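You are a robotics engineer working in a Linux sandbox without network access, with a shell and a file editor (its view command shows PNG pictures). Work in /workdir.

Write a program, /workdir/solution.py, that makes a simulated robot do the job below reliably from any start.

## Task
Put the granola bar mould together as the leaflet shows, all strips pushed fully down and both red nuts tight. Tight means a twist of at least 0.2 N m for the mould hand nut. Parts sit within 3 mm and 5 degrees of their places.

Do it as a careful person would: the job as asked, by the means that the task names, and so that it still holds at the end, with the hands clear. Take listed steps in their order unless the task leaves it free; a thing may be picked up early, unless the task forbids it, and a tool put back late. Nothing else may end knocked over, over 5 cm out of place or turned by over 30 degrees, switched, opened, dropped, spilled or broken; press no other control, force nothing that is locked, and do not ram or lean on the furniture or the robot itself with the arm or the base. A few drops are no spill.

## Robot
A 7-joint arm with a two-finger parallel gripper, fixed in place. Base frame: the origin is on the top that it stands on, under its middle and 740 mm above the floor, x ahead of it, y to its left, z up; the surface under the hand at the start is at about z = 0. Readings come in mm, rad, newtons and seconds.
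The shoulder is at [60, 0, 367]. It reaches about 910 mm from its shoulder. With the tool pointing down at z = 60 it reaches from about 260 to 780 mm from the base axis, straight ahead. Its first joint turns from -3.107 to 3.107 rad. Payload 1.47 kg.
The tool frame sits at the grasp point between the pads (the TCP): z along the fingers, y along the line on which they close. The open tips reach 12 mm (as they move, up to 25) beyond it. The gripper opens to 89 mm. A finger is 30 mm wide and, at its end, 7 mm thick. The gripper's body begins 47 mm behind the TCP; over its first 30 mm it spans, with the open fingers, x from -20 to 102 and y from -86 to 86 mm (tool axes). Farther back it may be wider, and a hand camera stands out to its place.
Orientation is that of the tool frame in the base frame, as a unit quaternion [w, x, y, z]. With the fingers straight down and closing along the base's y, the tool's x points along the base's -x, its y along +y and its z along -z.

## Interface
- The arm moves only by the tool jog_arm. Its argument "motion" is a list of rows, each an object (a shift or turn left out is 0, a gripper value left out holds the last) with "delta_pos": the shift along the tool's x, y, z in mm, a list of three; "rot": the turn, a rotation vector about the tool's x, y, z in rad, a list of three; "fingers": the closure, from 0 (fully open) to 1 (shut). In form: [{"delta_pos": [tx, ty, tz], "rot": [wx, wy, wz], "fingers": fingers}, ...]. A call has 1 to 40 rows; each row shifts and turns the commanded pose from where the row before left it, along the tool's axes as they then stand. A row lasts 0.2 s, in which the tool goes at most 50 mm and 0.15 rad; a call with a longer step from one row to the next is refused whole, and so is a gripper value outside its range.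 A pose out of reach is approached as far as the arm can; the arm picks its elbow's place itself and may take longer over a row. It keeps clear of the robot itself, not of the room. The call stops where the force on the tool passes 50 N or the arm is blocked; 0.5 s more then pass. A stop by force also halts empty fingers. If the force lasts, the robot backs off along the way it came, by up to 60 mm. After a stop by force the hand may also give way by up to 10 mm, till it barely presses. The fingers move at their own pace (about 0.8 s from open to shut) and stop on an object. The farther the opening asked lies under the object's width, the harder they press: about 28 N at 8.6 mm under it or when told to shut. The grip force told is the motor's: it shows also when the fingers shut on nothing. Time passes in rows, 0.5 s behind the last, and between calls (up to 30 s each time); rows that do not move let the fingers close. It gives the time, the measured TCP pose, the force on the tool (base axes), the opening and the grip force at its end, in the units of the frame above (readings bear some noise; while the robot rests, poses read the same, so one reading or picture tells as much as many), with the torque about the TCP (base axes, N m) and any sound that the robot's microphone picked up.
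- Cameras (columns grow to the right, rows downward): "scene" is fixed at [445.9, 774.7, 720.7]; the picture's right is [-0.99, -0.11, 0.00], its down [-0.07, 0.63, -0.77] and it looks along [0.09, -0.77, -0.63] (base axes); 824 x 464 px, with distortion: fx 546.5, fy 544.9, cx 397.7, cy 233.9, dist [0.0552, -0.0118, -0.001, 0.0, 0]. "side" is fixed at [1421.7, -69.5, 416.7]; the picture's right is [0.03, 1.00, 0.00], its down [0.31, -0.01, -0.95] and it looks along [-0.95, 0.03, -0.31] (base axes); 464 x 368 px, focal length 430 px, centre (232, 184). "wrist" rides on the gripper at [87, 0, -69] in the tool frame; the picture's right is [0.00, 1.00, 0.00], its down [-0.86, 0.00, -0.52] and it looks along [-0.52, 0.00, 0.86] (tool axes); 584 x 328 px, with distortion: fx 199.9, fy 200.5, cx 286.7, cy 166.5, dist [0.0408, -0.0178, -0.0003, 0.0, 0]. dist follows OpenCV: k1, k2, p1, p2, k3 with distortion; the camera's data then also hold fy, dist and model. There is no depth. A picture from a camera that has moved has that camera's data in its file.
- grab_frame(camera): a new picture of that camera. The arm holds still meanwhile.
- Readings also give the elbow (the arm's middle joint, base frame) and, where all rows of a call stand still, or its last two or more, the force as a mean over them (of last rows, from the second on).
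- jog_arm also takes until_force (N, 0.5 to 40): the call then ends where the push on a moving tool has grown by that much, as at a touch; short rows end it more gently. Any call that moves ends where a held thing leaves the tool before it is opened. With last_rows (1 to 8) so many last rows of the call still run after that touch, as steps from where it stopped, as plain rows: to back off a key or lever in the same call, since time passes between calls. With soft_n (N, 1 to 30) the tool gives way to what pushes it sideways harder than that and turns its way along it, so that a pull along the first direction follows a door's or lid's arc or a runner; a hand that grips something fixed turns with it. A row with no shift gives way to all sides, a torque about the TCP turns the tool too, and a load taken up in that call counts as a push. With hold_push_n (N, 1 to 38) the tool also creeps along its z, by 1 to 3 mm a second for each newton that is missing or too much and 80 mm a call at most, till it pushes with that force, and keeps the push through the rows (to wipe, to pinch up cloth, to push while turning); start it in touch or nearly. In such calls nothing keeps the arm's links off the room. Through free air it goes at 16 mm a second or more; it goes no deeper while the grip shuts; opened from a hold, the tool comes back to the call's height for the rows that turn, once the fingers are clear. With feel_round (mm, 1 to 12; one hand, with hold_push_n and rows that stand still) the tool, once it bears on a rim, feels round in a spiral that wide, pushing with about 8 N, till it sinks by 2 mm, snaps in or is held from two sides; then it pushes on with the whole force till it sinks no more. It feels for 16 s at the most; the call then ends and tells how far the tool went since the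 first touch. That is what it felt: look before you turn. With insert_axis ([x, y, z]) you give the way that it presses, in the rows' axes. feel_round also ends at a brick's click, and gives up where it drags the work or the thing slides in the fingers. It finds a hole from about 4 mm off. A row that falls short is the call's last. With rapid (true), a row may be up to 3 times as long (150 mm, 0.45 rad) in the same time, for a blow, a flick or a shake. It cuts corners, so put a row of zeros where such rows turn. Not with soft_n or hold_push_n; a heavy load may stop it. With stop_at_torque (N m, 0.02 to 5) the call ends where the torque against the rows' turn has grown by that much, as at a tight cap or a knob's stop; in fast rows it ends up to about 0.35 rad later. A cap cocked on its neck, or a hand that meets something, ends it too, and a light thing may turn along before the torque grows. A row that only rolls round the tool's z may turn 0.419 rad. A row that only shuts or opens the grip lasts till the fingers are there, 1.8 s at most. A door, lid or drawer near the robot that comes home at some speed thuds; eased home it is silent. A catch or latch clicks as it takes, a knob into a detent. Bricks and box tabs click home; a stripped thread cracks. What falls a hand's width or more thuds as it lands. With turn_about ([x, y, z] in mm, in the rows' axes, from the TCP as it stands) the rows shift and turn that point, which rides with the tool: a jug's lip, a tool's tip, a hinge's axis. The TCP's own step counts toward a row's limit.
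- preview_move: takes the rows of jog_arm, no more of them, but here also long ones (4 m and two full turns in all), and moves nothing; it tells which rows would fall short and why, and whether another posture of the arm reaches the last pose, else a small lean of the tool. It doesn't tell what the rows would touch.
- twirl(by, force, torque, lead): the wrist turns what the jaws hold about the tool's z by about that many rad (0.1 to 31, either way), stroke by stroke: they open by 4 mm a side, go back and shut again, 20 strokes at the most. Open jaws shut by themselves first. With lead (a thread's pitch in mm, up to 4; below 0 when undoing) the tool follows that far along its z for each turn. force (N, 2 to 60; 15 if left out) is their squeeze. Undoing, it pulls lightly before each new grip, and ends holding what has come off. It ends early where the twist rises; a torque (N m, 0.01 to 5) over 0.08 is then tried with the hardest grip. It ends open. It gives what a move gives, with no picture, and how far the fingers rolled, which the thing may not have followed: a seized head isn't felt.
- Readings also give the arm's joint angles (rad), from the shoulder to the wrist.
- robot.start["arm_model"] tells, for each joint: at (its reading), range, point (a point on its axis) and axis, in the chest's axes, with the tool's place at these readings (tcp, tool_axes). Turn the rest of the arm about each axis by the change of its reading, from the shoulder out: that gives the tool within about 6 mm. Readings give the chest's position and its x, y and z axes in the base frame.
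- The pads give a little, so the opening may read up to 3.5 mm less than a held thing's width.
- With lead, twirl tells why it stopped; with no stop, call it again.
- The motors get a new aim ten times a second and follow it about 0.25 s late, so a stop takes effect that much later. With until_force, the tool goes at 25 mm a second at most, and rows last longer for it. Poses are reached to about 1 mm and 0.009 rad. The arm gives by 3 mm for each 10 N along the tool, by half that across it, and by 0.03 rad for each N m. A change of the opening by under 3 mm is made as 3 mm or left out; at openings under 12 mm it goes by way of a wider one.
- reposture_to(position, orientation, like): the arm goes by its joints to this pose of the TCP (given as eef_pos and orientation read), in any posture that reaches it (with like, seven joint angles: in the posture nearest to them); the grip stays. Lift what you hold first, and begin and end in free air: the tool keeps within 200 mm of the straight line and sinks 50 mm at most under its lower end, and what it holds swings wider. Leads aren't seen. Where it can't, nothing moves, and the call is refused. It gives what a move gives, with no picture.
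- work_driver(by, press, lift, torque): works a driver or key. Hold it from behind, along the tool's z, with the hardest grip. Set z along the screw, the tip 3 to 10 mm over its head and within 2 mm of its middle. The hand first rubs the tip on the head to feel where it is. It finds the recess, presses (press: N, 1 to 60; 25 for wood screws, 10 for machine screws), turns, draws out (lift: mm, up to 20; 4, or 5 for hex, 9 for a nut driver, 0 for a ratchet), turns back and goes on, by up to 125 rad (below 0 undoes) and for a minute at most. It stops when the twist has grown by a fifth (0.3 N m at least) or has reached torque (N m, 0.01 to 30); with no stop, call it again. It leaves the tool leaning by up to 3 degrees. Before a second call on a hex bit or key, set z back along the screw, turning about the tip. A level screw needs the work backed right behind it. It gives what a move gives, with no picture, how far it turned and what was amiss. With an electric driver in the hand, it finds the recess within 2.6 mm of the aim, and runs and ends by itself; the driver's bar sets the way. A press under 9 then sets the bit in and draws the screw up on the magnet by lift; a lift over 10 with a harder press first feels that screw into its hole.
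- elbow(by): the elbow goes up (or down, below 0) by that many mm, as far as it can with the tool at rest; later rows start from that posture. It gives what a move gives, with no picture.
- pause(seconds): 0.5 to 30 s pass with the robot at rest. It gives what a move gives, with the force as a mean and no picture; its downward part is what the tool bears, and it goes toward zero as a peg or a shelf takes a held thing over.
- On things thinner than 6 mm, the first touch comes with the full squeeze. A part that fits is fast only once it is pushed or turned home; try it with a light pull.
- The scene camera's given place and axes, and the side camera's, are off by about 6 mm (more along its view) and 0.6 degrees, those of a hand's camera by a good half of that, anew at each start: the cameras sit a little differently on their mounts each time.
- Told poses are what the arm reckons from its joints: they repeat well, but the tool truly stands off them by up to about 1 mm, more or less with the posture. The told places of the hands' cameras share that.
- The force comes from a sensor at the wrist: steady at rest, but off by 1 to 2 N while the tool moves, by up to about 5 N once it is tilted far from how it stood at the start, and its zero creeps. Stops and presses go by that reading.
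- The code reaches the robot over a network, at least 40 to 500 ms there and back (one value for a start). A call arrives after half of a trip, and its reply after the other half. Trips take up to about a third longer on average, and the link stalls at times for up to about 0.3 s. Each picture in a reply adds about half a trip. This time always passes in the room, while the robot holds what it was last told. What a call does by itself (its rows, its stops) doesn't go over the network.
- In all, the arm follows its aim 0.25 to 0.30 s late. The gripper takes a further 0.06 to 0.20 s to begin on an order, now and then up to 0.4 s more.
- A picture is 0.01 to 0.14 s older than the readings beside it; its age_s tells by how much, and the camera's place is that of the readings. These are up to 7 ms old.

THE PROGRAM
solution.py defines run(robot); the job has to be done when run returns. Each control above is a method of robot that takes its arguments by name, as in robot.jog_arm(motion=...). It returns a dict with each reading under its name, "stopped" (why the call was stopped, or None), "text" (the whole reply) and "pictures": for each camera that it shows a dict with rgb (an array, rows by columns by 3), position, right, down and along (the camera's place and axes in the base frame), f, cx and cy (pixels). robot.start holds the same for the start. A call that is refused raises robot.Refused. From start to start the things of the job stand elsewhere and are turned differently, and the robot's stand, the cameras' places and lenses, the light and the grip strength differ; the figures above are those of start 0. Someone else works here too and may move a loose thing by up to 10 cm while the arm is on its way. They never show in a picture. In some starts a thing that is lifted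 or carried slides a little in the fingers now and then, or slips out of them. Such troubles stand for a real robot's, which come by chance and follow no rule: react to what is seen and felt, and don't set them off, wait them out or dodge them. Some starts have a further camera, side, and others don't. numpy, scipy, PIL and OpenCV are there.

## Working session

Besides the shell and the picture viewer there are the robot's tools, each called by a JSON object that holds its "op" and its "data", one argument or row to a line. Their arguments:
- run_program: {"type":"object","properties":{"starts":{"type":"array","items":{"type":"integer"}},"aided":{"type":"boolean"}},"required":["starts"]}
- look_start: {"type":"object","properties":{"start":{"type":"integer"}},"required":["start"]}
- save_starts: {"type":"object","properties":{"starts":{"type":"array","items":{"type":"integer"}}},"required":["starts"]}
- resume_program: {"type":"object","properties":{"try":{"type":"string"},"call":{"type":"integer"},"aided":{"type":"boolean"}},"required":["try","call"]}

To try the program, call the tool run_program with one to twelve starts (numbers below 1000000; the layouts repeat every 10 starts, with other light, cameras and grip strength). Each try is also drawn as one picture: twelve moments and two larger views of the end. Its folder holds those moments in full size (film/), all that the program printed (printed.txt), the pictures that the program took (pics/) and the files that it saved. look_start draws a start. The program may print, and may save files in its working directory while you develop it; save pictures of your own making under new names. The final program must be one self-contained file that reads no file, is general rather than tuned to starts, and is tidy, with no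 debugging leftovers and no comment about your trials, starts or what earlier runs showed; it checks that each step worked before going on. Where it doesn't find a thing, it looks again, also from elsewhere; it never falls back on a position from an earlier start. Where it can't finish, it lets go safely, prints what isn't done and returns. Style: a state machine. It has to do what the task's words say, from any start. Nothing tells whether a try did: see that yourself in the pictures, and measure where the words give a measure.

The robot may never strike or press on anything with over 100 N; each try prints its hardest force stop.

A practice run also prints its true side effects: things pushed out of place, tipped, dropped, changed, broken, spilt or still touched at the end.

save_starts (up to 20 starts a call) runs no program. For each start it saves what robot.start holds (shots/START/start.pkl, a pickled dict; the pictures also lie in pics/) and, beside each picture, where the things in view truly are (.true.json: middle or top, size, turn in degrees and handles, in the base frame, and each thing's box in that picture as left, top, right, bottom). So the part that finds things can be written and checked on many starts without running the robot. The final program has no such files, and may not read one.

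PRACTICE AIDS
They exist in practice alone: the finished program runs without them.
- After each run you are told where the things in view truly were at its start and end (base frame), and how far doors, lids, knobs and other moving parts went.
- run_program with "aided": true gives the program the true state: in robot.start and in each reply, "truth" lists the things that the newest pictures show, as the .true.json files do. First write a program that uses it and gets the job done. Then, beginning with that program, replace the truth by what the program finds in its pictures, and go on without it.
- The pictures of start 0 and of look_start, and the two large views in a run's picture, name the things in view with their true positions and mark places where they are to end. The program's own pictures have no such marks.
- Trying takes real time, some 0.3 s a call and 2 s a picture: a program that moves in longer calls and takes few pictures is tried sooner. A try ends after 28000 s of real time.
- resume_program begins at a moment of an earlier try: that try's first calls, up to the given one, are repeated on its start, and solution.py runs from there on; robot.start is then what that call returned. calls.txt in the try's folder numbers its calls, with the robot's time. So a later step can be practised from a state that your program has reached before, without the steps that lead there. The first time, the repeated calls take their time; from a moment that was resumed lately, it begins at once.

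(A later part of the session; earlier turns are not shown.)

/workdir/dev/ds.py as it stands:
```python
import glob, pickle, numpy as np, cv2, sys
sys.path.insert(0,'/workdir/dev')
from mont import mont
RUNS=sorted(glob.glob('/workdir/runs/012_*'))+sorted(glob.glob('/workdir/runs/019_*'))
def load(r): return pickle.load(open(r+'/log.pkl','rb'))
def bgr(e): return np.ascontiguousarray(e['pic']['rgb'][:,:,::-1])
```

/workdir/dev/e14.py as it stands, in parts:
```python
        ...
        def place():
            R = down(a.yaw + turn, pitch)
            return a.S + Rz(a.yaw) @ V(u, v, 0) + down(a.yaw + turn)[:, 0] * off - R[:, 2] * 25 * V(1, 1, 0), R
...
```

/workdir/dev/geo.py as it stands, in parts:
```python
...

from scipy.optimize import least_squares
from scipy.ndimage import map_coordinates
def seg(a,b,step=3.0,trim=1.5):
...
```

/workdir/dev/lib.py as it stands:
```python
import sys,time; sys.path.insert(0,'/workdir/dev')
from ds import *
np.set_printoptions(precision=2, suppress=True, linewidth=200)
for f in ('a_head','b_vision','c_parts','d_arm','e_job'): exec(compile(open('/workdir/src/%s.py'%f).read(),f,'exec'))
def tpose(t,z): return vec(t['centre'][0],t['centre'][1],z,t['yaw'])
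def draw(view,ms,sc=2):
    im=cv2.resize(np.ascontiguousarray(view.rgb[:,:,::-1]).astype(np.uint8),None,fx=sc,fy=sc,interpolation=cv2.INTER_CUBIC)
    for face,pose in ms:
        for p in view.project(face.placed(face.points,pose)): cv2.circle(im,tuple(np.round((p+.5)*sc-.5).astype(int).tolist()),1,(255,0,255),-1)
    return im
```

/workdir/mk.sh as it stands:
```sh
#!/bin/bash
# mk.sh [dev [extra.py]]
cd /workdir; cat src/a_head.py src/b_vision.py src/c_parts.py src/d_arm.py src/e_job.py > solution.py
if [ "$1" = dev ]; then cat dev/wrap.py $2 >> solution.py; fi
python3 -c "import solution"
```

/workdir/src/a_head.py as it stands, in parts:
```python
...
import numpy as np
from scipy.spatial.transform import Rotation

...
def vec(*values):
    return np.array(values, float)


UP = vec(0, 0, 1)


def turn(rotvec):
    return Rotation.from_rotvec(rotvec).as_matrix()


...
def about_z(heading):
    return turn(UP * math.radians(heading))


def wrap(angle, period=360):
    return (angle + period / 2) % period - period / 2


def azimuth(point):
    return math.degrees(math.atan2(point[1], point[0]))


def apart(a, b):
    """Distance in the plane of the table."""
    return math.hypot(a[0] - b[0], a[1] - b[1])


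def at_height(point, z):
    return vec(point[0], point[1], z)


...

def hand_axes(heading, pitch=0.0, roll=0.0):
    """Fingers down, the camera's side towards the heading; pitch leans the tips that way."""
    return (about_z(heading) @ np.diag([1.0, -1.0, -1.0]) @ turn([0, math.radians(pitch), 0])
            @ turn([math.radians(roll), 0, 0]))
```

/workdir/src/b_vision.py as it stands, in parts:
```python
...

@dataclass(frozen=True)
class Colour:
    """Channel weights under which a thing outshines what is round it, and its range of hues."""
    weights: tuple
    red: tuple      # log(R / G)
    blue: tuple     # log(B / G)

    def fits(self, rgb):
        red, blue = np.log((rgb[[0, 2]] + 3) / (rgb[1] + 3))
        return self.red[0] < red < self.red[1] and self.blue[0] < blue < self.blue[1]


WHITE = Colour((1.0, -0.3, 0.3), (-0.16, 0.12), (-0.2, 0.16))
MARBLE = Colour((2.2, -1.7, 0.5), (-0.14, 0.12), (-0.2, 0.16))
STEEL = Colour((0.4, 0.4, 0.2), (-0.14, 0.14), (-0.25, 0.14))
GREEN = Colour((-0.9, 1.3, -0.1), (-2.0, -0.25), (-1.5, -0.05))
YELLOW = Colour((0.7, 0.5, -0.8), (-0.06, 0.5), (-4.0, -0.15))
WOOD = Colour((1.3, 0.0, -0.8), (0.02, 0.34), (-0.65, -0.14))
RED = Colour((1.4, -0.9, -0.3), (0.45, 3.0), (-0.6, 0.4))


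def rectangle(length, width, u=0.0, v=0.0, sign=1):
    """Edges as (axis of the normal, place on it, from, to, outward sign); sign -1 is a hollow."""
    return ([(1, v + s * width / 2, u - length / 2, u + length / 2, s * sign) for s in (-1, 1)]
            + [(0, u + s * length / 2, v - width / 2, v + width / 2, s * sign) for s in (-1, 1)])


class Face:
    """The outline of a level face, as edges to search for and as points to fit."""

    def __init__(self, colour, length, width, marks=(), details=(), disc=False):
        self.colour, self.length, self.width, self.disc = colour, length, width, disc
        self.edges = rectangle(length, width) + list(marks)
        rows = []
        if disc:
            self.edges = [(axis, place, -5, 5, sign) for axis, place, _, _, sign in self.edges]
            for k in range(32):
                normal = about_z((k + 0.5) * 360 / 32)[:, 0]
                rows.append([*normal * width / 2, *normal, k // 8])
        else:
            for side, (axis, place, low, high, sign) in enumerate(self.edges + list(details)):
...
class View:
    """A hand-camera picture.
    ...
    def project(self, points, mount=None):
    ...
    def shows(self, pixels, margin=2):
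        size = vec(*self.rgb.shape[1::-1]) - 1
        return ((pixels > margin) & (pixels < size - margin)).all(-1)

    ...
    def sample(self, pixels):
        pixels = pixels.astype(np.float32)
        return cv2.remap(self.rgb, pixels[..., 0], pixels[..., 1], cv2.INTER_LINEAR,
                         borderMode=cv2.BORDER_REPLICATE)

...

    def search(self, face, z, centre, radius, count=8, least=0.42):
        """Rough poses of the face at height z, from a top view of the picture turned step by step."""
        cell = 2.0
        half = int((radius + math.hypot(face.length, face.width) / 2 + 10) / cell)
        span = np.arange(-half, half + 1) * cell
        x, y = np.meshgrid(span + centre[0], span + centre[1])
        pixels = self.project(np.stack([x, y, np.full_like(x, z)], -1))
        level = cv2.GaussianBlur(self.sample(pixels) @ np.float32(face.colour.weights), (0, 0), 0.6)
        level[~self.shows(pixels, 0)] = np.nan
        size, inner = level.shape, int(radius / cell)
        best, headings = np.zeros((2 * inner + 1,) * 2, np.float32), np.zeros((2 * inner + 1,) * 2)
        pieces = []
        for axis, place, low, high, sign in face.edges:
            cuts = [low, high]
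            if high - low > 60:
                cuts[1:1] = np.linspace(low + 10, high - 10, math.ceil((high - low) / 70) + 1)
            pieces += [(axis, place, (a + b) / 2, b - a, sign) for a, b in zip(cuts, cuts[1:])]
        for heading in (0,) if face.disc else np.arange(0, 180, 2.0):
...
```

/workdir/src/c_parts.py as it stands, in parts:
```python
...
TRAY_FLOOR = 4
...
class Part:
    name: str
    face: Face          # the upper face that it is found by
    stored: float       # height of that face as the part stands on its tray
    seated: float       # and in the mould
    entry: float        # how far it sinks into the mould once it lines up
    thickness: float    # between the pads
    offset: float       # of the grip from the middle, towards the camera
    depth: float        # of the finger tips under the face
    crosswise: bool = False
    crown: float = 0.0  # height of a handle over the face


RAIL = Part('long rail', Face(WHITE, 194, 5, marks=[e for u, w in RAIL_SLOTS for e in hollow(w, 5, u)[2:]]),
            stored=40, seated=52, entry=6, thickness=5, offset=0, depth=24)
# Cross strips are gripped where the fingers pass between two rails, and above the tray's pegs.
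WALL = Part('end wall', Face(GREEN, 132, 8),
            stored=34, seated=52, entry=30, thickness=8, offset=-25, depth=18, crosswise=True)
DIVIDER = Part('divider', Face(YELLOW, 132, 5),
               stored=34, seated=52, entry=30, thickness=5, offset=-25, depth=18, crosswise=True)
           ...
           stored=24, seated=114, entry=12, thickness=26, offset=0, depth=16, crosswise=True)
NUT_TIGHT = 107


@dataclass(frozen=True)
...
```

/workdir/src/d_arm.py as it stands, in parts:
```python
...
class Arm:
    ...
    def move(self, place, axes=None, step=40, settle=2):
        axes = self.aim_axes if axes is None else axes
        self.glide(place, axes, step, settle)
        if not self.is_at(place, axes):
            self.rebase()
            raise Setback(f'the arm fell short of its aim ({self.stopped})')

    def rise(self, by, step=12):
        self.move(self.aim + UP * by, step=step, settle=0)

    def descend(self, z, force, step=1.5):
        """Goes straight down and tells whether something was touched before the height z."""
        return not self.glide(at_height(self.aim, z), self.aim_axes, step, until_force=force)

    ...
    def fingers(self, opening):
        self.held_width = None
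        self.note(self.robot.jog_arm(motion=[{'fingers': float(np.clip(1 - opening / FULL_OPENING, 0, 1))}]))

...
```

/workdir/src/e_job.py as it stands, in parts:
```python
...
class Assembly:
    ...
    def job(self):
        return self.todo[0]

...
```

View /workdir/runs/024_start22/film.png

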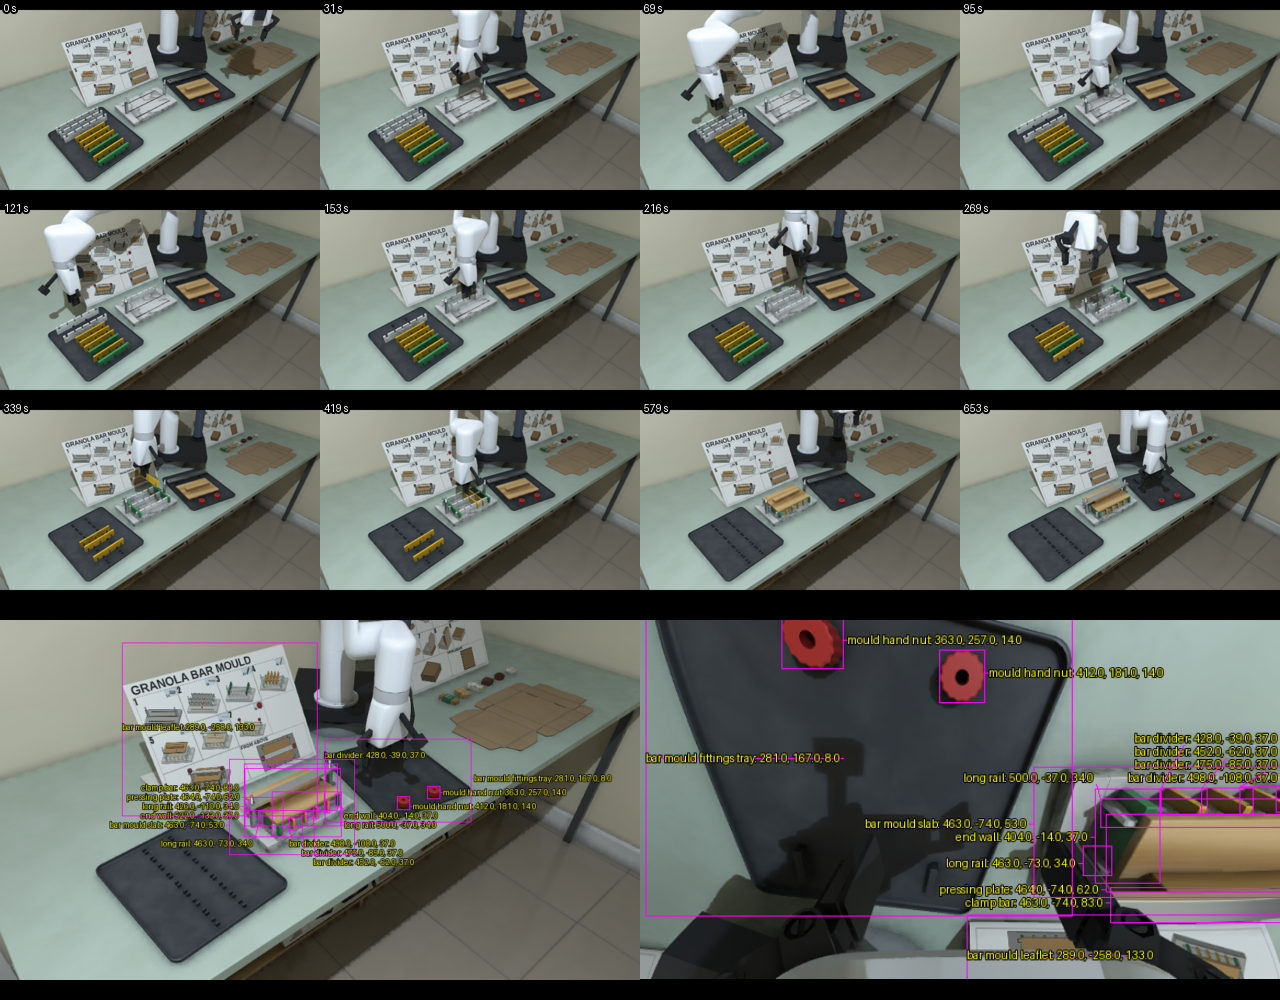

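```bash
cd /workdir; grep -n "50 N\|passe\|force on the tool [^c]" runs/023_start26/out.txt | cut -c1-200; sed -n 436,476p runs/023_start26/out.txt | cut -c1-170; sed -n 535,560p runs/023_start26/out.txt | cut -c1-170
```

```text
15:   13 32 {'until_force': 8} [490.9, -51.7, 44.9] F [-0.2, 0.0, 0.3] Tz 0.0 w 1.6 t 40.4 stopped in row 24: the force on the tool passed its limit at 50 N (the read 
   343 3  [459.8, -72.2, 114.4] F [0.3, 0.4, 0.7] Tz 0.01 w 34.3 t 616.8  
   344 1  [459.9, -72.2, 114.4] F [0.3, 0.5, 0.7] Tz 0.01 w 0.0 t 618.1  
   345 16 {'until_force': 8} [460.1, -72.6, 100.6] F [0.4, 0.6, 1.2] Tz 0.01 w 0.0 t 621.4 stopped in row 13: the force on the tool changed by as much as was asked; t 
   346 1  [459.7, -72.1, 110.7] F [0.0, 0.2, 0.3] Tz 0.01 w 0.0 t 622.3  
pressing plate is in place
STATE SEEK clamp bar call 346 
   347 3  [459.5, -72.2, 179.9] F [0.4, 0.4, 0.6] Tz 0.01 w 0.0 t 623.5  
   348 1  [459.5, -71.9, 180.0] F [0.3, 0.5, 0.6] Tz 0.0 w 88.9 t 625.2  
   349 4  [459.4, -72.0, 280.3] F [0.4, 0.4, 0.6] Tz 0.01 w 88.9 t 626.7  
   350 11  [313.6, 132.6, 338.4] F [0.0, 0.3, 0.9] Tz -0.01 w 88.9 t 629.5  
   351 pic 49
STATE AIM clamp bar call 351 (array([213.45,  81.82,  21.56, 141.5 ]), 0.57, array([1. , 1. , 1. , 0.5]))
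   352 10  [235.6, 65.9, 179.6] F [-0.1, 0.6, 0.9] Tz 0.0 w 88.9 t 634.1  
   353 elbow  [235.1, 65.7, 180.3] F [0.5, 0.3, 0.8] Tz 0.01 w 88.9 t 635.5  
   354 4  [236.4, 65.0, 125.5] F [0.3, 0.8, 0.9] Tz 0.01 w 88.9 t 637.5  
   355 pic 50
STATE GRASP clamp bar call 355 (array([214.85,  80.49,  22.87, 141.3 ]), 0.52, array([0.95, 0.97, 1.  , 0.  ]))
   356 1  [236.3, 65.0, 125.5] F [0.1, 0.6, 0.8] Tz 0.01 w 42.1 t 639.0  
   357 1  [236.7, 63.2, 125.6] F [0.4, 0.5, 0.9] Tz 0.01 w 42.1 t 639.9  
   358 4  [236.9, 62.8, 60.5] F [0.5, 0.3, 0.8] Tz 0.01 w 42.1 t 641.4  
   359 10 {'until_force': 7} [236.7, 63.7, 32.0] F [0.2, 0.3, 0.6] Tz 0.01 w 42.1 t 644.0  
   360 1  [236.6, 63.6, 32.1] F [0.4, 0.6, 0.7] Tz -0.02 w 26.0 t 645.3  
   361 pic 51
  fit grasp [216.27  79.53  22.66 141.33] [0.87 0.87 0.   0.   0.   0.  ] 
   362 2  [236.7, 63.1, 54.0] F [0.0, 0.5, -1.0] Tz 0.01 w 26.0 t 646.6  
   363 4  [301.7, 88.0, 53.3] F [0.1, 0.4, -0.4] Tz 0.01 w 26.0 t 648.2  
STATE CARRY clamp bar call 363 
   364 5  [302.0, 87.4, 180.3] F [0.1, 0.4, -0.4] Tz 0.01 w 26.0 t 650.1  
   365 13  [452.3, -81.0, 189.2] F [-0.1, 0.9, -0.6] Tz 0.01 w 26.0 t 653.4  
   366 elbow  [451.8, -80.5, 189.3] F [0.5, 0.8, -0.5] Tz 0.01 w 26.0 t 654.9  
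   367 pic 52
  fit watch_slab [461.64 -75.76  20.24 135.22] [0.81 0.1  0.87 0.61] 
STATE SEAT clamp bar call 367 (array([461.64, -75.76,  19.9 , 135.22]), 'table -2.1 jaw 0.10')
   368 14  [475.6, -102.4, 179.3] F [0.3, 0.7, -0.7] Tz 0.01 w 26.0 t 658.6  
   369 elbow  [475.2, -101.9, 179.2] F [0.3, 0.8, -0.4] Tz 0.01 w 26.0 t 659.6  
   370 9 {'until_force': 8} [475.1, -101.8, 142.0] F [0.0, 0.5, -0.4] Tz 0.01 w 26.0 t 662.1  
   371 19 {'until_force': 8} [475.7, -101.8, 123.9] F [-0.3, 0.4, 1.4] Tz 0.06 w 25.5 t 665.9 stopped in row 16: the force on the tool changed by as much as was asked; t 
   372 1  [475.0, -101.8, 128.0] F [0.3, 0.5, -0.7] Tz 0.01 w 25.5 t 666.8  
   373 3  [480.1, -95.6, 127.8] F [0.1, 0.5, -0.9] Tz 0.01 w 25.5 t 668.1  
   374 24 {'until_force': 5} [481.2, -94.7, 123.3] F [0.6, 1.1, -0.7] Tz 0.0 w 25.5 t 669.8 stopped in row 5: the force on the tool changed by as much as was asked; th 
   375 20 {'hold_push_n': 10} [481.6, -94.7, 101.7] F [-0.4, 1.5, 10.6] Tz 0.05 w 25.5 t 674.4  
   424 3  [480.6, -93.9, 180.6] F [0.7, 0.6, -0.6] Tz 0.0 w 26.0 t 755.1  
   425 14  [453.2, -84.3, 190.3] F [1.1, 0.6, -0.6] Tz 0.01 w 26.0 t 758.6  
   426 pic 61
  fit watch_slab [460.93 -73.01  19.78 135.16] [0.79 0.05 0.87 0.71] 
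STATE SEAT clamp bar call 426 (array([460.93, -73.01,  19.9 , 135.16]), 'table -2.1 jaw 0.10')
   427 14  [474.7, -98.9, 179.1] F [0.8, 0.6, -0.2] Tz 0.01 w 26.0 t 762.3  
   428 9 {'until_force': 8} [474.1, -98.6, 142.6] F [0.6, 0.4, -0.5] Tz 0.01 w 26.0 t 764.8  
   429 19 {'until_force': 8} [474.1, -98.7, 123.5] F [0.3, 0.8, 1.0] Tz -0.01 w 26.0 t 768.7 stopped in row 16: the force on the tool changed by as much as was asked; t 
   430 1  [474.1, -98.4, 127.2] F [0.9, 0.9, -0.7] Tz 0.0 w 26.0 t 769.5  
   431 3  [480.5, -92.4, 127.4] F [0.8, 1.0, -0.4] Tz 0.01 w 26.0 t 770.8  
   432 24 {'until_force': 5} [481.2, -92.7, 96.3] F [0.6, 0.4, 1.0] Tz -0.01 w 26.0 t 776.3 stopped in row 24: the force on the tool changed by as much as was asked; t 
   433 1  [481.0, -91.7, 96.1] F [0.8, 0.6, 1.0] Tz 0.01 w 40.0 t 777.4  
STATE CHECK clamp bar call 433 
   434 3  [480.6, -92.3, 134.8] F [0.9, 1.0, 0.8] Tz 0.01 w 40.0 t 778.6  
   435 1  [460.3, -72.5, 135.2] F [0.9, 0.7, 0.8] Tz 0.01 w 40.0 t 779.5  
   436 3  [460.1, -72.4, 124.0] F [0.6, 0.6, 0.9] Tz 0.02 w 40.0 t 780.8  
   437 1  [460.1, -72.4, 124.0] F [0.6, 0.6, 0.7] Tz 0.01 w 0.0 t 782.3  
   438 17 {'until_force': 8} [460.7, -72.1, 109.4] F [0.9, 0.7, 0.8] Tz 0.02 w 0.0 t 785.8 stopped in row 14: the force on the tool changed by as much as was asked; t 
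   439 1  [459.8, -72.4, 119.0] F [0.9, 0.8, 0.9] Tz 0.01 w 0.0 t 786.6  
clamp bar is in place
STATE SEEK nut call 439 
   440 3  [459.7, -71.9, 179.7] F [0.7, 0.6, 0.5] Tz 0.01 w 0.0 t 788.1  
   441 1  [459.9, -71.9, 179.5] F [0.5, 0.7, 0.6] Tz 0.01 w 88.9 t 789.8  
   442 4  [460.0, -71.2, 279.9] F [0.8, 0.5, 0.8] Tz 0.01 w 88.9 t 791.2  
   443 12  [353.3, 189.7, 339.6] F [0.5, 0.4, 1.0] Tz 0.0 w 88.9 t 794.3  
   444 pic 62
```

```bash
cd /workdir; sed -n 8,18p runs/023_start26/out.txt | cut -c1-200; cat > dev/x2.py <<'E'
def dev_main(job):
    a = job.arm; r = job.robot
    print('R', np.degrees(r.start['joint angles']), a.place, azimuth(a.axes[:,0]))
    a.descend(39, force=8); print('R', a.reply['text'][:700].replace('\n',' | '))
    for i in range(3):
        a.rise(10); a.descend(39, force=8); print('R', a.place, a.width, a.stopped)
E
./mk.sh dev dev/x2.py
```

```text
   7 pic 1
   8 16  [603.2, -243.8, 339.3] F [0.1, -0.7, 0.4] Tz 0.03 w 88.9 t 23.7  
   9 pic 2
STATE CALIBRATE long rail call 9 
   10 11  [489.8, -51.8, 179.7] F [0.4, 0.0, 0.6] Tz 0.0 w 88.9 t 31.3  
   11 7  [490.1, -50.9, 77.0] F [0.3, 0.0, 0.3] Tz 0.0 w 88.9 t 33.4  
   12 1  [490.1, -51.2, 77.0] F [0.7, -0.2, 0.5] Tz 0.01 w 0.0 t 35.1  
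   13 32 {'until_force': 8} [490.9, -51.7, 44.9] F [-0.2, 0.0, 0.3] Tz 0.0 w 1.6 t 40.4 stopped in row 24: the force on the tool passed its limit at 50 N (the read 
   14 5  [490.5, -52.0, 179.8] F [0.4, -0.3, 0.2] Tz 0.0 w 0.0 t 42.2  
   15 1  [490.8, -51.7, 179.7] F [0.4, -0.1, 0.6] Tz 0.0 w 88.9 t 44.1  
   16 3  [463.1, -79.2, 179.9] F [0.2, 0.1, 0.3] Tz 0.0 w 88.9 t 45.4  
```

{"op": "resume_program", "data": {
  "try": "023_start26",
  "call": 12
}}

```text
start 26: the program ran to its end; ended at 52 s after 7 calls; force stops 1, the hardest at 50 N; side effects: mould base is still touched; picture: runs/025_start26/film.png
truly, at the start (base frame, mm): end wall middle [783.0, -182.0, 19.0], turned 129.0 degrees; bar divider middle [758.0, -202.0, 19.0], turned 129.0 degrees; end wall middle [734.0, -221.0, 19.0], turned 129.0 degrees; bar divider middle [710.0, -241.0, 19.0], turned 129.0 degrees; bar divider middle [686.0, -260.0, 19.0], turned 129.0 degrees; bar divider middle [662.0, -280.0, 19.0], turned 129.0 degrees; long rail middle [638.0, -299.0, 22.0], turned 129.0 degrees; long rail middle [614.0, -319.0, 22.0], turned 129.0 degrees; long rail middle [590.0, -338.0, 22.0], turned 129.0 degrees; pressing plate middle [297.0, 158.0, 21.0], turned 141.0 degrees; clamp bar middle [217.0, 82.0, 20.0], turned 141.0 degrees; mould hand nut middle [394.0, 207.0, 14.0], turned 141.0 degrees; mould hand nut middle [324.0, 263.0, 14.0], turned 141.0 degrees; bar mould slab middle [463.0, -74.0, 53.0], turned 135.0 degrees; bar mould fittings tray middle [273.0, 152.0, 8.0], turned 141.0 degrees; bar mould leaflet middle [305.0, -273.0, 133.0], turned 135.0 degrees
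truly, at the end (base frame, mm): end wall middle [783.0, -182.0, 19.0], turned 129.0 degrees; bar divider middle [758.0, -202.0, 19.0], turned 129.0 degrees; end wall middle [734.0, -221.0, 19.0], turned 129.0 degrees; bar divider middle [710.0, -241.0, 19.0], turned 129.0 degrees; bar divider middle [686.0, -260.0, 19.0], turned 129.0 degrees; bar divider middle [662.0, -280.0, 19.0], turned 129.0 degrees; long rail middle [638.0, -299.0, 22.0], turned 129.0 degrees; long rail middle [614.0, -319.0, 22.0], turned 129.0 degrees; long rail middle [590.0, -338.0, 22.0], turned 129.0 degrees; pressing plate middle [297.0, 158.0, 21.0], turned 141.0 degrees; clamp bar middle [217.0, 82.0, 20.0], turned 141.0 degrees; mould hand nut middle [394.0, 207.0, 14.0], turned 141.0 degrees; mould hand nut middle [324.0, 263.0, 14.0], turned 141.0 degrees; bar mould slab middle [463.0, -74.0, 53.0], turned 135.0 degrees; bar mould leaflet middle [305.0, -273.0, 133.0], turned 135.0 degrees; bar mould parts tray middle [686.0, -260.0, 7.0], turned 129.0 degrees
R [ -2.01  22.98  -4.18 136.31   4.41  20.63 -55.  ] [490.1 -51.4  77. ] 44.9224325713219
R time: 40.4 | eef_pos: [490.8, -51.7, 45.1] | orientation: [0.002, 0.924, 0.382, 0.001] | ft_force: [-0.2, 0.0, 0.3] | torque: [0.01, -0.03, 0.0] | gripper_width: 1.6 | grip_force: 0.7 | joint angles: [-0.049, 0.503, -0.056, 2.356, 0.087, 0.281, -0.967] | elbow: [246.9, -11.8, 598.9] | joints allow a turn about the tool's z of: [4.712, -2.967] | chest position: [0.2, 0.1, 367.0] | chest axes: [[1.0, 0.0, 0.0], [0.0, 1.0, 0.0], [0.0, 0.0, 1.0]] | stops so far: 1, the hardest at 50 N | stopped in row 24: the force on the tool passed its limit at 50 N (the readings are from after the stop); the commanded pose is now the measured one
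R [491.3 -51.9  44.6] 0.0 stopped in row 10: the force on the tool changed by as much as was asked; the commanded pose now lies on the row's line, as far along as the tool got
R [491.5 -51.9  44.7] 0.0 stopped in row 11: the force on the tool changed by as much as was asked; the commanded pose now lies on the row's line, as far along as the tool got
R [491.  -52.   44.8] 0.0 stopped in row 11: the force on the tool changed by as much as was asked; the commanded pose now lies on the row's line, as far along as the tool got
```

```bash
cd /workdir; cat > dev/x2.py <<'E'
def dev_main(job):
    a = job.arm; r = job.robot
    for step in (1.5, 1.0, 0.7, 2.0):
        out = []
        for i in range(10):
            a.move(at_height(a.aim, 52 + i * 0.37)); 
            if i % 2 == 0: a.fingers(20); a.fingers(0)
            a.descend(39, force=8, step=step); out.append((float(a.place[2]), '50' in a.stopped))
        print('R', step, out)
    a.rise(30)
E
./mk.sh dev dev/x2.py
```

```text
(no output)
```

{"op": "resume_program", "data": {
  "try": "023_start26",
  "call": 12
}}

```text
start 26: the program ran to its end; ended at 265 s after 121 calls; force stops 2, the hardest at 50 N; side effects: none; picture: runs/026_start26/film.png
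truly, at the start (base frame, mm): end wall middle [783.0, -182.0, 19.0], turned 129.0 degrees; bar divider middle [758.0, -202.0, 19.0], turned 129.0 degrees; end wall middle [734.0, -221.0, 19.0], turned 129.0 degrees; bar divider middle [710.0, -241.0, 19.0], turned 129.0 degrees; bar divider middle [686.0, -260.0, 19.0], turned 129.0 degrees; bar divider middle [662.0, -280.0, 19.0], turned 129.0 degrees; long rail middle [638.0, -299.0, 22.0], turned 129.0 degrees; long rail middle [614.0, -319.0, 22.0], turned 129.0 degrees; long rail middle [590.0, -338.0, 22.0], turned 129.0 degrees; pressing plate middle [297.0, 158.0, 21.0], turned 141.0 degrees; clamp bar middle [217.0, 82.0, 20.0], turned 141.0 degrees; mould hand nut middle [394.0, 207.0, 14.0], turned 141.0 degrees; mould hand nut middle [324.0, 263.0, 14.0], turned 141.0 degrees; bar mould slab middle [463.0, -74.0, 53.0], turned 135.0 degrees; bar mould fittings tray middle [273.0, 152.0, 8.0], turned 141.0 degrees; bar mould leaflet middle [305.0, -273.0, 133.0], turned 135.0 degrees
truly, at the end (base frame, mm): end wall middle [783.0, -182.0, 19.0], turned 129.0 degrees; bar divider middle [758.0, -202.0, 19.0], turned 129.0 degrees; end wall middle [734.0, -221.0, 19.0], turned 129.0 degrees; bar divider middle [710.0, -241.0, 19.0], turned 129.0 degrees; bar divider middle [686.0, -260.0, 19.0], turned 129.0 degrees; bar divider middle [662.0, -280.0, 19.0], turned 129.0 degrees; long rail middle [638.0, -299.0, 22.0], turned 129.0 degrees; long rail middle [614.0, -319.0, 22.0], turned 129.0 degrees; long rail middle [590.0, -338.0, 22.0], turned 129.0 degrees; pressing plate middle [297.0, 158.0, 21.0], turned 141.0 degrees; clamp bar middle [217.0, 82.0, 20.0], turned 141.0 degrees; mould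 hand nut middle [394.0, 207.0, 14.0], turned 141.0 degrees; mould hand nut middle [324.0, 263.0, 14.0], turned 141.0 degrees; bar mould slab middle [463.0, -74.0, 53.0], turned 135.0 degrees; bar mould leaflet middle [305.0, -273.0, 133.0], turned 135.0 degrees; bar mould parts tray middle [686.0, -260.0, 7.0], turned 129.0 degrees
R 1.5 [(44.6, True), (44.7, False), (44.7, True), (44.7, False), (44.5, False), (44.6, False), (44.3, False), (44.4, False), (44.6, False), (44.5, False)]
R 1.0 [(44.6, False), (44.5, False), (44.5, False), (44.5, False), (44.6, False), (44.5, False), (44.4, False), (44.4, False), (44.5, False), (44.5, False)]
R 0.7 [(44.6, False), (44.4, False), (44.5, False), (44.5, False), (44.4, False), (44.4, False), (44.4, False), (44.5, False), (44.6, False), (44.5, False)]
R 2.0 [(44.5, False), (44.5, False), (44.5, False), (44.5, False), (44.5, False), (44.6, False), (44.6, False), (44.5, False), (44.6, False), (44.5, False)]
```

```bash
cd /workdir; cat > dev/x2.py <<'E'
def dev_main(job):
    a = job.arm; r = job.robot
    import re
    for w, step in ((0, 1.5), (6, 1.5), (0, 1.0), (6, 4.5), (0, 4.5)):
        out = []
        for i in range(14):
            a.move(at_height(a.aim, 52 + i * 0.37)); 
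            a.fingers(20); a.fingers(w)
            a.descend(39, force=8, step=step); out.append('%.1f%s' % (a.place[2], '!' if '50' in a.stopped else ''))
        print('R', w, step, ' '.join(out), re.findall('stops so far.*', a.reply['text']))
    a.rise(30)
E
./mk.sh dev dev/x2.py
```

```text
(no output)
```

{"op": "resume_program", "data": {
  "try": "023_start26",
  "call": 12
}}

```text
start 26: the program ran to its end; ended at 469 s after 281 calls; force stops 5, the hardest at 50 N; side effects: none; picture: runs/027_start26/film.png
truly, at the start (base frame, mm): end wall middle [783.0, -182.0, 19.0], turned 129.0 degrees; bar divider middle [758.0, -202.0, 19.0], turned 129.0 degrees; end wall middle [734.0, -221.0, 19.0], turned 129.0 degrees; bar divider middle [710.0, -241.0, 19.0], turned 129.0 degrees; bar divider middle [686.0, -260.0, 19.0], turned 129.0 degrees; bar divider middle [662.0, -280.0, 19.0], turned 129.0 degrees; long rail middle [638.0, -299.0, 22.0], turned 129.0 degrees; long rail middle [614.0, -319.0, 22.0], turned 129.0 degrees; long rail middle [590.0, -338.0, 22.0], turned 129.0 degrees; pressing plate middle [297.0, 158.0, 21.0], turned 141.0 degrees; clamp bar middle [217.0, 82.0, 20.0], turned 141.0 degrees; mould hand nut middle [394.0, 207.0, 14.0], turned 141.0 degrees; mould hand nut middle [324.0, 263.0, 14.0], turned 141.0 degrees; bar mould slab middle [463.0, -74.0, 53.0], turned 135.0 degrees; bar mould fittings tray middle [273.0, 152.0, 8.0], turned 141.0 degrees; bar mould leaflet middle [305.0, -273.0, 133.0], turned 135.0 degrees
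truly, at the end (base frame, mm): end wall middle [783.0, -182.0, 19.0], turned 129.0 degrees; bar divider middle [758.0, -202.0, 19.0], turned 129.0 degrees; end wall middle [734.0, -221.0, 19.0], turned 129.0 degrees; bar divider middle [710.0, -241.0, 19.0], turned 129.0 degrees; bar divider middle [686.0, -260.0, 19.0], turned 129.0 degrees; bar divider middle [662.0, -280.0, 19.0], turned 129.0 degrees; long rail middle [638.0, -299.0, 22.0], turned 129.0 degrees; long rail middle [614.0, -319.0, 22.0], turned 129.0 degrees; long rail middle [590.0, -338.0, 22.0], turned 129.0 degrees; pressing plate middle [297.0, 158.0, 21.0], turned 141.0 degrees; clamp bar middle [217.0, 82.0, 20.0], turned 141.0 degrees; mould hand nut middle [394.0, 207.0, 14.0], turned 141.0 degrees; mould hand nut middle [324.0, 263.0, 14.0], turned 141.0 degrees; bar mould slab middle [463.0, -74.0, 53.0], turned 135.0 degrees; bar mould leaflet middle [305.0, -273.0, 133.0], turned 135.0 degrees; bar mould parts tray middle [686.0, -260.0, 7.0], turned 129.0 degrees
R 0 1.5 44.6! 44.7 44.4 44.7 44.6 44.6 44.5 44.6 44.4 44.6 44.4 44.5 44.6 44.5 ['stops so far: 1, the hardest at 50 N']
R 6 1.5 45.1 45.2 45.2 45.2 45.2 45.1 45.2 45.2 45.1 45.0 45.1 45.0 45.2 45.1! ['stops so far: 2, the hardest at 50 N']
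R 0 1.0 44.6 44.4 44.3 44.6 44.5 44.6 44.5 44.5 44.3 44.5 44.5 44.5 44.7 44.4 ['stops so far: 2, the hardest at 50 N']
R 6 4.5 45.1 45.2 45.0 45.0! 45.1 45.0! 45.3 45.2 45.4 45.0 45.3 45.1 45.2 45.2 ['stops so far: 4, the hardest at 50 N']
R 0 4.5 44.5 44.4 44.6 44.6 44.3 44.4 44.4 44.6 44.4 44.5 44.7! 44.5 44.5 44.4 ['stops so far: 5, the hardest at 50 N']
```

```bash
cd /workdir; cp -r src src_v2; python3 - <<'E'
import re
def sub(f, a, b):
    s=open(f).read(); assert s.count(a)==1, (f, a, s.count(a)); open(f,'w').write(s.replace(a,b))
sub('src/a_head.py','from scipy.spatial.transform','from scipy.optimize import least_squares\nfrom scipy.spatial.transform')
sub('src/a_head.py','''UP = vec(0, 0, 1)
''','''UP = vec(0, 0, 1)
FLIP = np.diag([1.0, -1.0, -1.0])
''')
sub('src/a_head.py','''def hand_axes(heading, pitch=0.0, roll=0.0):
    """Fingers down, the camera's side towards the heading; pitch leans the tips that way."""
    return (about_z(heading) @ np.diag([1.0, -1.0, -1.0]) @ turn([0, math.radians(pitch), 0])
            @ turn([math.radians(roll), 0, 0]))
''','''def tilted(heading, pitch, roll):
    """Axes whose x points along the heading and up by the pitch, rolled about that x."""
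    return Rotation.from_euler('ZYX', [heading, -pitch, roll], degrees=True).as_matrix()


def hand_axes(heading, pitch=0.0, roll=0.0):
    """Fingers down, the camera's side towards the heading; pitch leans the tips that way."""
    return tilted(heading, pitch, roll) @ FLIP


def to_polar(place, axes):
    """A hand pose as azimuth, distance, height, heading from the azimuth, pitch and roll."""
    heading, dip, roll = Rotation.from_matrix(axes @ FLIP).as_euler('ZYX', degrees=True)
    return vec(azimuth(place), math.hypot(*place[:2]), place[2], wrap(heading - azimuth(place)), -dip, roll)


def from_polar(bearing, distance, z, heading, pitch, roll):
    return about_z(bearing) @ vec(distance, 0, z), hand_axes(bearing + heading, pitch, roll)
''')
sub('src/b_vision.py','''    def search(self, face, z, centre, radius, count=8, least=0.42):
        """Rough poses of the face at height z, from a top view of the picture turned step by step."""
        cell = 2.0
        half = int((radius + math.hypot(face.length, face.width) / 2 + 10) / cell)
        span = np.arange(-half, half + 1) * cell
        x, y = np.meshgrid(span + centre[0], span + centre[1])
        pixels = self.project(np.stack([x, y, np.full_like(x, z)], -1))
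        level = cv2.GaussianBlur(self.sample(pixels) @ np.float32(face.colour.weights), (0, 0), 0.6)
        level[~self.shows(pixels, 0)] = np.nan
''','''    def top_view(self, z, centre, half, cell):
        """The picture laid out on the plane at height z, and which cells it covers."""
        span = np.arange(-half, half + 1) * cell
        x, y = np.meshgrid(span + centre[0], span + centre[1])
        pixels = self.project(np.stack([x, y, np.full_like(x, z)], -1))
        return self.sample(pixels), self.shows(pixels, 0)

    def search(self, face, z, centre, radius, count=8, least=0.42):
        """Rough poses of the face at height z, from a top view of the picture turned step by step."""
        cell = 2.0
        half = int((radius + math.hypot(face.length, face.width) / 2 + 10) / cell)
        rgb, shown = self.top_view(z, centre, half, cell)
        level = cv2.GaussianBlur(rgb @ np.float32(face.colour.weights), (0, 0), 0.6)
        level[~shown] = np.nan
''')
open('src/b_vision.py','a').write('''

@dataclass
class Patch:
    """The outline that a thing casts, from the camera, on a level plane."""
    camera: np.ndarray
    outline: np.ndarray
    pose: np.ndarray
    sharpness: float


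def patches(view, colour, size, z, centre, radius):
    """What may be a strip of that colour and size, however it lies; the sharpest first."""
    half, cell = 250, radius / 250
    rgb, shown = view.top_view(z, centre, half, cell)
    level = np.log(cv2.GaussianBlur(np.maximum(rgb @ np.float32(colour.weights), 0), (0, 0), 0.8) + 40)
    slope = np.hypot(*np.gradient(level)) / cell
    camera, found = view.place + view.axes @ view.mount[:3], []
    for threshold in np.arange(level.min(), level.max(), 0.05):
        for contour in cv2.findContours(np.uint8(shown & (level > threshold)), cv2.RETR_LIST,
                                        cv2.CHAIN_APPROX_NONE)[0]:
            middle, sides, angle = cv2.minAreaRect(contour)
            if not (0.88 < max(sides) * cell / size[0] < 1.3 and min(sides) * cell < 1.4 * size[1]
                    and cv2.contourArea(contour, oriented=True) < -0.6 * sides[0] * sides[1]):
                continue
            inside = cv2.fillPoly(np.zeros(level.shape, np.uint8), [contour], 1) > 0
            if colour.fits(np.median(rgb[inside], 0)):
                cells = contour[:, 0]
                pose = vec(*centre[:2] + (vec(*middle) - half) * cell, z, angle + 90 * (sides[0] < sides[1]))
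                found.append(Patch(camera, centre[:2] + (cells - half) * cell, pose,
                                   np.percentile(slope[cells[:, 1], cells[:, 0]], 30)))
    distinct = []
    for patch in sorted(found, key=lambda patch: -patch.sharpness):
        if patch.sharpness > 0.03 and all(apart(patch.pose, other.pose) > 20 for other in distinct):
            distinct.append(patch)
    return distinct


def corners(size, middle, axes):
    return middle + (np.array(list(itertools.product((-0.5, 0.5), repeat=3))) * size) @ axes.T


def fit_box(size, outlines):
    """The middle, heading, pitch and roll of a box that casts these patches, and the mean miss."""
    x, y, z, heading = outlines[0].pose
    ways = np.array([about_z(heading + angle)[:2, 0] for angle in (0, 80, 90, 100, 180, 260, 270, 280)]).T

    def misses(values):
        points, rows = corners(size, values[:3], tilted(*values[3:6])), [values[6:]]
        for patch in outlines:
            cast = patch.camera + (points - patch.camera) * (z - patch.camera[2]) / (points - patch.camera)[:, 2:]
            rows.append((cast[:, :2] @ ways).max(0) + values[6] - (patch.outline @ ways).max(0))
        return np.concatenate(rows)

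    best = min((least_squares(misses, [x, y, z, heading, 0, roll, 0], loss='soft_l1', f_scale=0.7)
                for roll in range(-75, 90, 30)), key=lambda result: result.cost)
    return best.x[:3], best.x[3], best.x[4], wrap(best.x[5], 180), np.abs(best.fun).mean()
''')
sub('src/c_parts.py','''    crown: float = 0.0  # height of a handle over the face
''','''    crown: float = 0.0  # height of a handle over the face

    @property
    def size(self):
        """Length, breadth and thickness of a strip."""
        return vec(self.face.length, self.stored - TRAY_FLOOR, self.thickness)
''')
sub('src/c_parts.py','''NUT_TIGHT = 107
''','''NUT_TIGHT = 107
STRIPS = (RAIL, WALL, DIVIDER)
''')
E
cat > dev/t7.py <<'E'
from lib import *
import glob
r=glob.glob('/workdir/runs/'+sys.argv[1]+'*')[0]; L=load(r)
part=eval(sys.argv[2]); idx=[int(x) for x in sys.argv[3].split(',')]
for i in idx:
    e=L[i]; v=View(e['pic'], e.get('mount',np.zeros(6)))
    t=time.time(); P=patches(v,part.face.colour,part.size,14,v.place,420)
    print(i,e['tag'],'%.1fs'%(time.time()-t),[(np.round(p.pose[[0,1,3]]).tolist(),round(float(p.sharpness),3)) for p in P])
E
cd dev; python3 t7.py 023_start23 DIVIDER 35,47,48,49,50,51,52,53,54,55,56,57,58,60,64,81,83; python3 t7.py 023_start23 RAIL 0,1,2,9,13,17,47,50;  python3 t7.py 023_start23 WALL 0,1,2,21,24,28,47,50
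```

```text
35 SEEK 0.1s [([706.0, -273.0, 133.0], 0.175), ([657.0, -299.0, 133.0], 0.163), ([730.0, -251.0, 132.0], 0.162), ([777.0, -207.0, 133.0], 0.111)]
47 SEEK 0.0s [([656.0, -299.0, 133.0], 0.167), ([428.0, -46.0, 44.0], 0.067), ([402.0, -21.0, 44.0], 0.065), ([454.0, -73.0, 45.0], 0.051)]
48 SEEK 0.0s [([656.0, -301.0, 133.0], 0.163), ([429.0, -53.0, 44.0], 0.08), ([457.0, -75.0, 45.0], 0.062)]
49 SEEK 0.0s [([656.0, -300.0, 133.0], 0.164)]
50 SEEK 0.0s [([657.0, -302.0, 133.0], 0.194), ([446.0, -69.0, 44.0], 0.11), ([420.0, -44.0, 45.0], 0.106), ([471.0, -94.0, 44.0], 0.103)]
51 SEEK 0.0s [([438.0, -67.0, 44.0], 0.117), ([463.0, -93.0, 44.0], 0.111), ([489.0, -119.0, 45.0], 0.105)]
52 SEEK 0.0s [([656.0, -299.0, 133.0], 0.167), ([429.0, -46.0, 44.0], 0.071), ([404.0, -21.0, 44.0], 0.067), ([458.0, -71.0, 44.0], 0.057)]
53 SEEK 0.0s []
54 SEEK 0.0s [([657.0, -300.0, 133.0], 0.158)]
55 AIM 0.0s [([655.0, -299.0, 133.0], 0.23)]
56 SEEK 0.0s [([656.0, -299.0, 133.0], 0.158), ([399.0, -24.0, 44.0], 0.063)]
57 SEEK 0.0s [([656.0, -300.0, 133.0], 0.167), ([433.0, -46.0, 44.0], 0.082), ([408.0, -20.0, 43.0], 0.081), ([459.0, -72.0, 45.0], 0.068)]
58 SEEK 0.0s [([657.0, -300.0, 133.0], 0.152), ([447.0, -30.0, 44.0], 0.07), ([465.0, -63.0, 45.0], 0.056)]
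60 SEEK 0.0s [([475.0, -91.0, 45.0], 0.115), ([450.0, -65.0, 45.0], 0.108), ([424.0, -40.0, 44.0], 0.104)]
64 SEEK 0.0s [([437.0, -67.0, 45.0], 0.118), ([463.0, -93.0, 45.0], 0.109), ([488.0, -118.0, 45.0], 0.095)]
81 SEEK 0.0s [([647.0, -289.0, 132.0], 0.131), ([448.0, -62.0, 45.0], 0.106), ([473.0, -88.0, 45.0], 0.106), ([423.0, -38.0, 44.0], 0.1)]
83 SEEK 0.0s [([463.0, -90.0, 44.0], 0.117), ([437.0, -64.0, 45.0], 0.111), ([488.0, -115.0, 45.0], 0.108)]
0 SURVEY 0.0s [([665.0, -321.0, 132.0], 0.095), ([608.0, -354.0, 133.0], 0.086), ([638.0, -340.0, 132.0], 0.082), ([218.0, 78.0, 134.0], 0.058)]
1 SURVEY 0.0s [([207.0, 85.0, 134.0], 0.097), ([224.0, 67.0, 134.0], 0.06), ([461.0, -114.0, 135.0], 0.057)]
2 SURVEY 0.0s [([662.0, -313.0, 132.0], 0.121), ([638.0, -336.0, 132.0], 0.102), ([615.0, -357.0, 132.0], 0.073)]
9 SEEK 0.0s [([637.0, -337.0, 133.0], 0.133), ([613.0, -358.0, 133.0], 0.129), ([656.0, -309.0, 133.0], 0.119), ([456.0, -31.0, 136.0], 0.032)]
13 SEEK 0.0s [([661.0, -314.0, 133.0], 0.113), ([613.0, -357.0, 133.0], 0.112), ([457.0, -31.0, 135.0], 0.033)]
17 SEEK 0.0s [([612.0, -358.0, 133.0], 0.085)]
47 SEEK 0.0s []
50 SEEK 0.0s [([223.0, 68.0, 134.0], 0.069), ([209.0, 84.0, 133.0], 0.03)]
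0 SURVEY 0.1s []
1 SURVEY 0.0s []
2 SURVEY 0.0s [([805.0, -181.0, 132.0], 0.129), ([757.0, -225.0, 133.0], 0.127)]
21 SEEK 0.0s [([753.0, -234.0, 132.0], 0.122), ([800.0, -190.0, 133.0], 0.118)]
24 SEEK 0.0s [([751.0, -232.0, 133.0], 0.121), ([800.0, -188.0, 133.0], 0.115)]
28 SEEK 0.0s [([801.0, -188.0, 133.0], 0.118), ([374.0, 5.0, 44.0], 0.033)]
47 SEEK 0.0s []
50 SEEK 0.0s [([523.0, -149.0, 45.0], 0.064), ([393.0, -17.0, 45.0], 0.058)]
```

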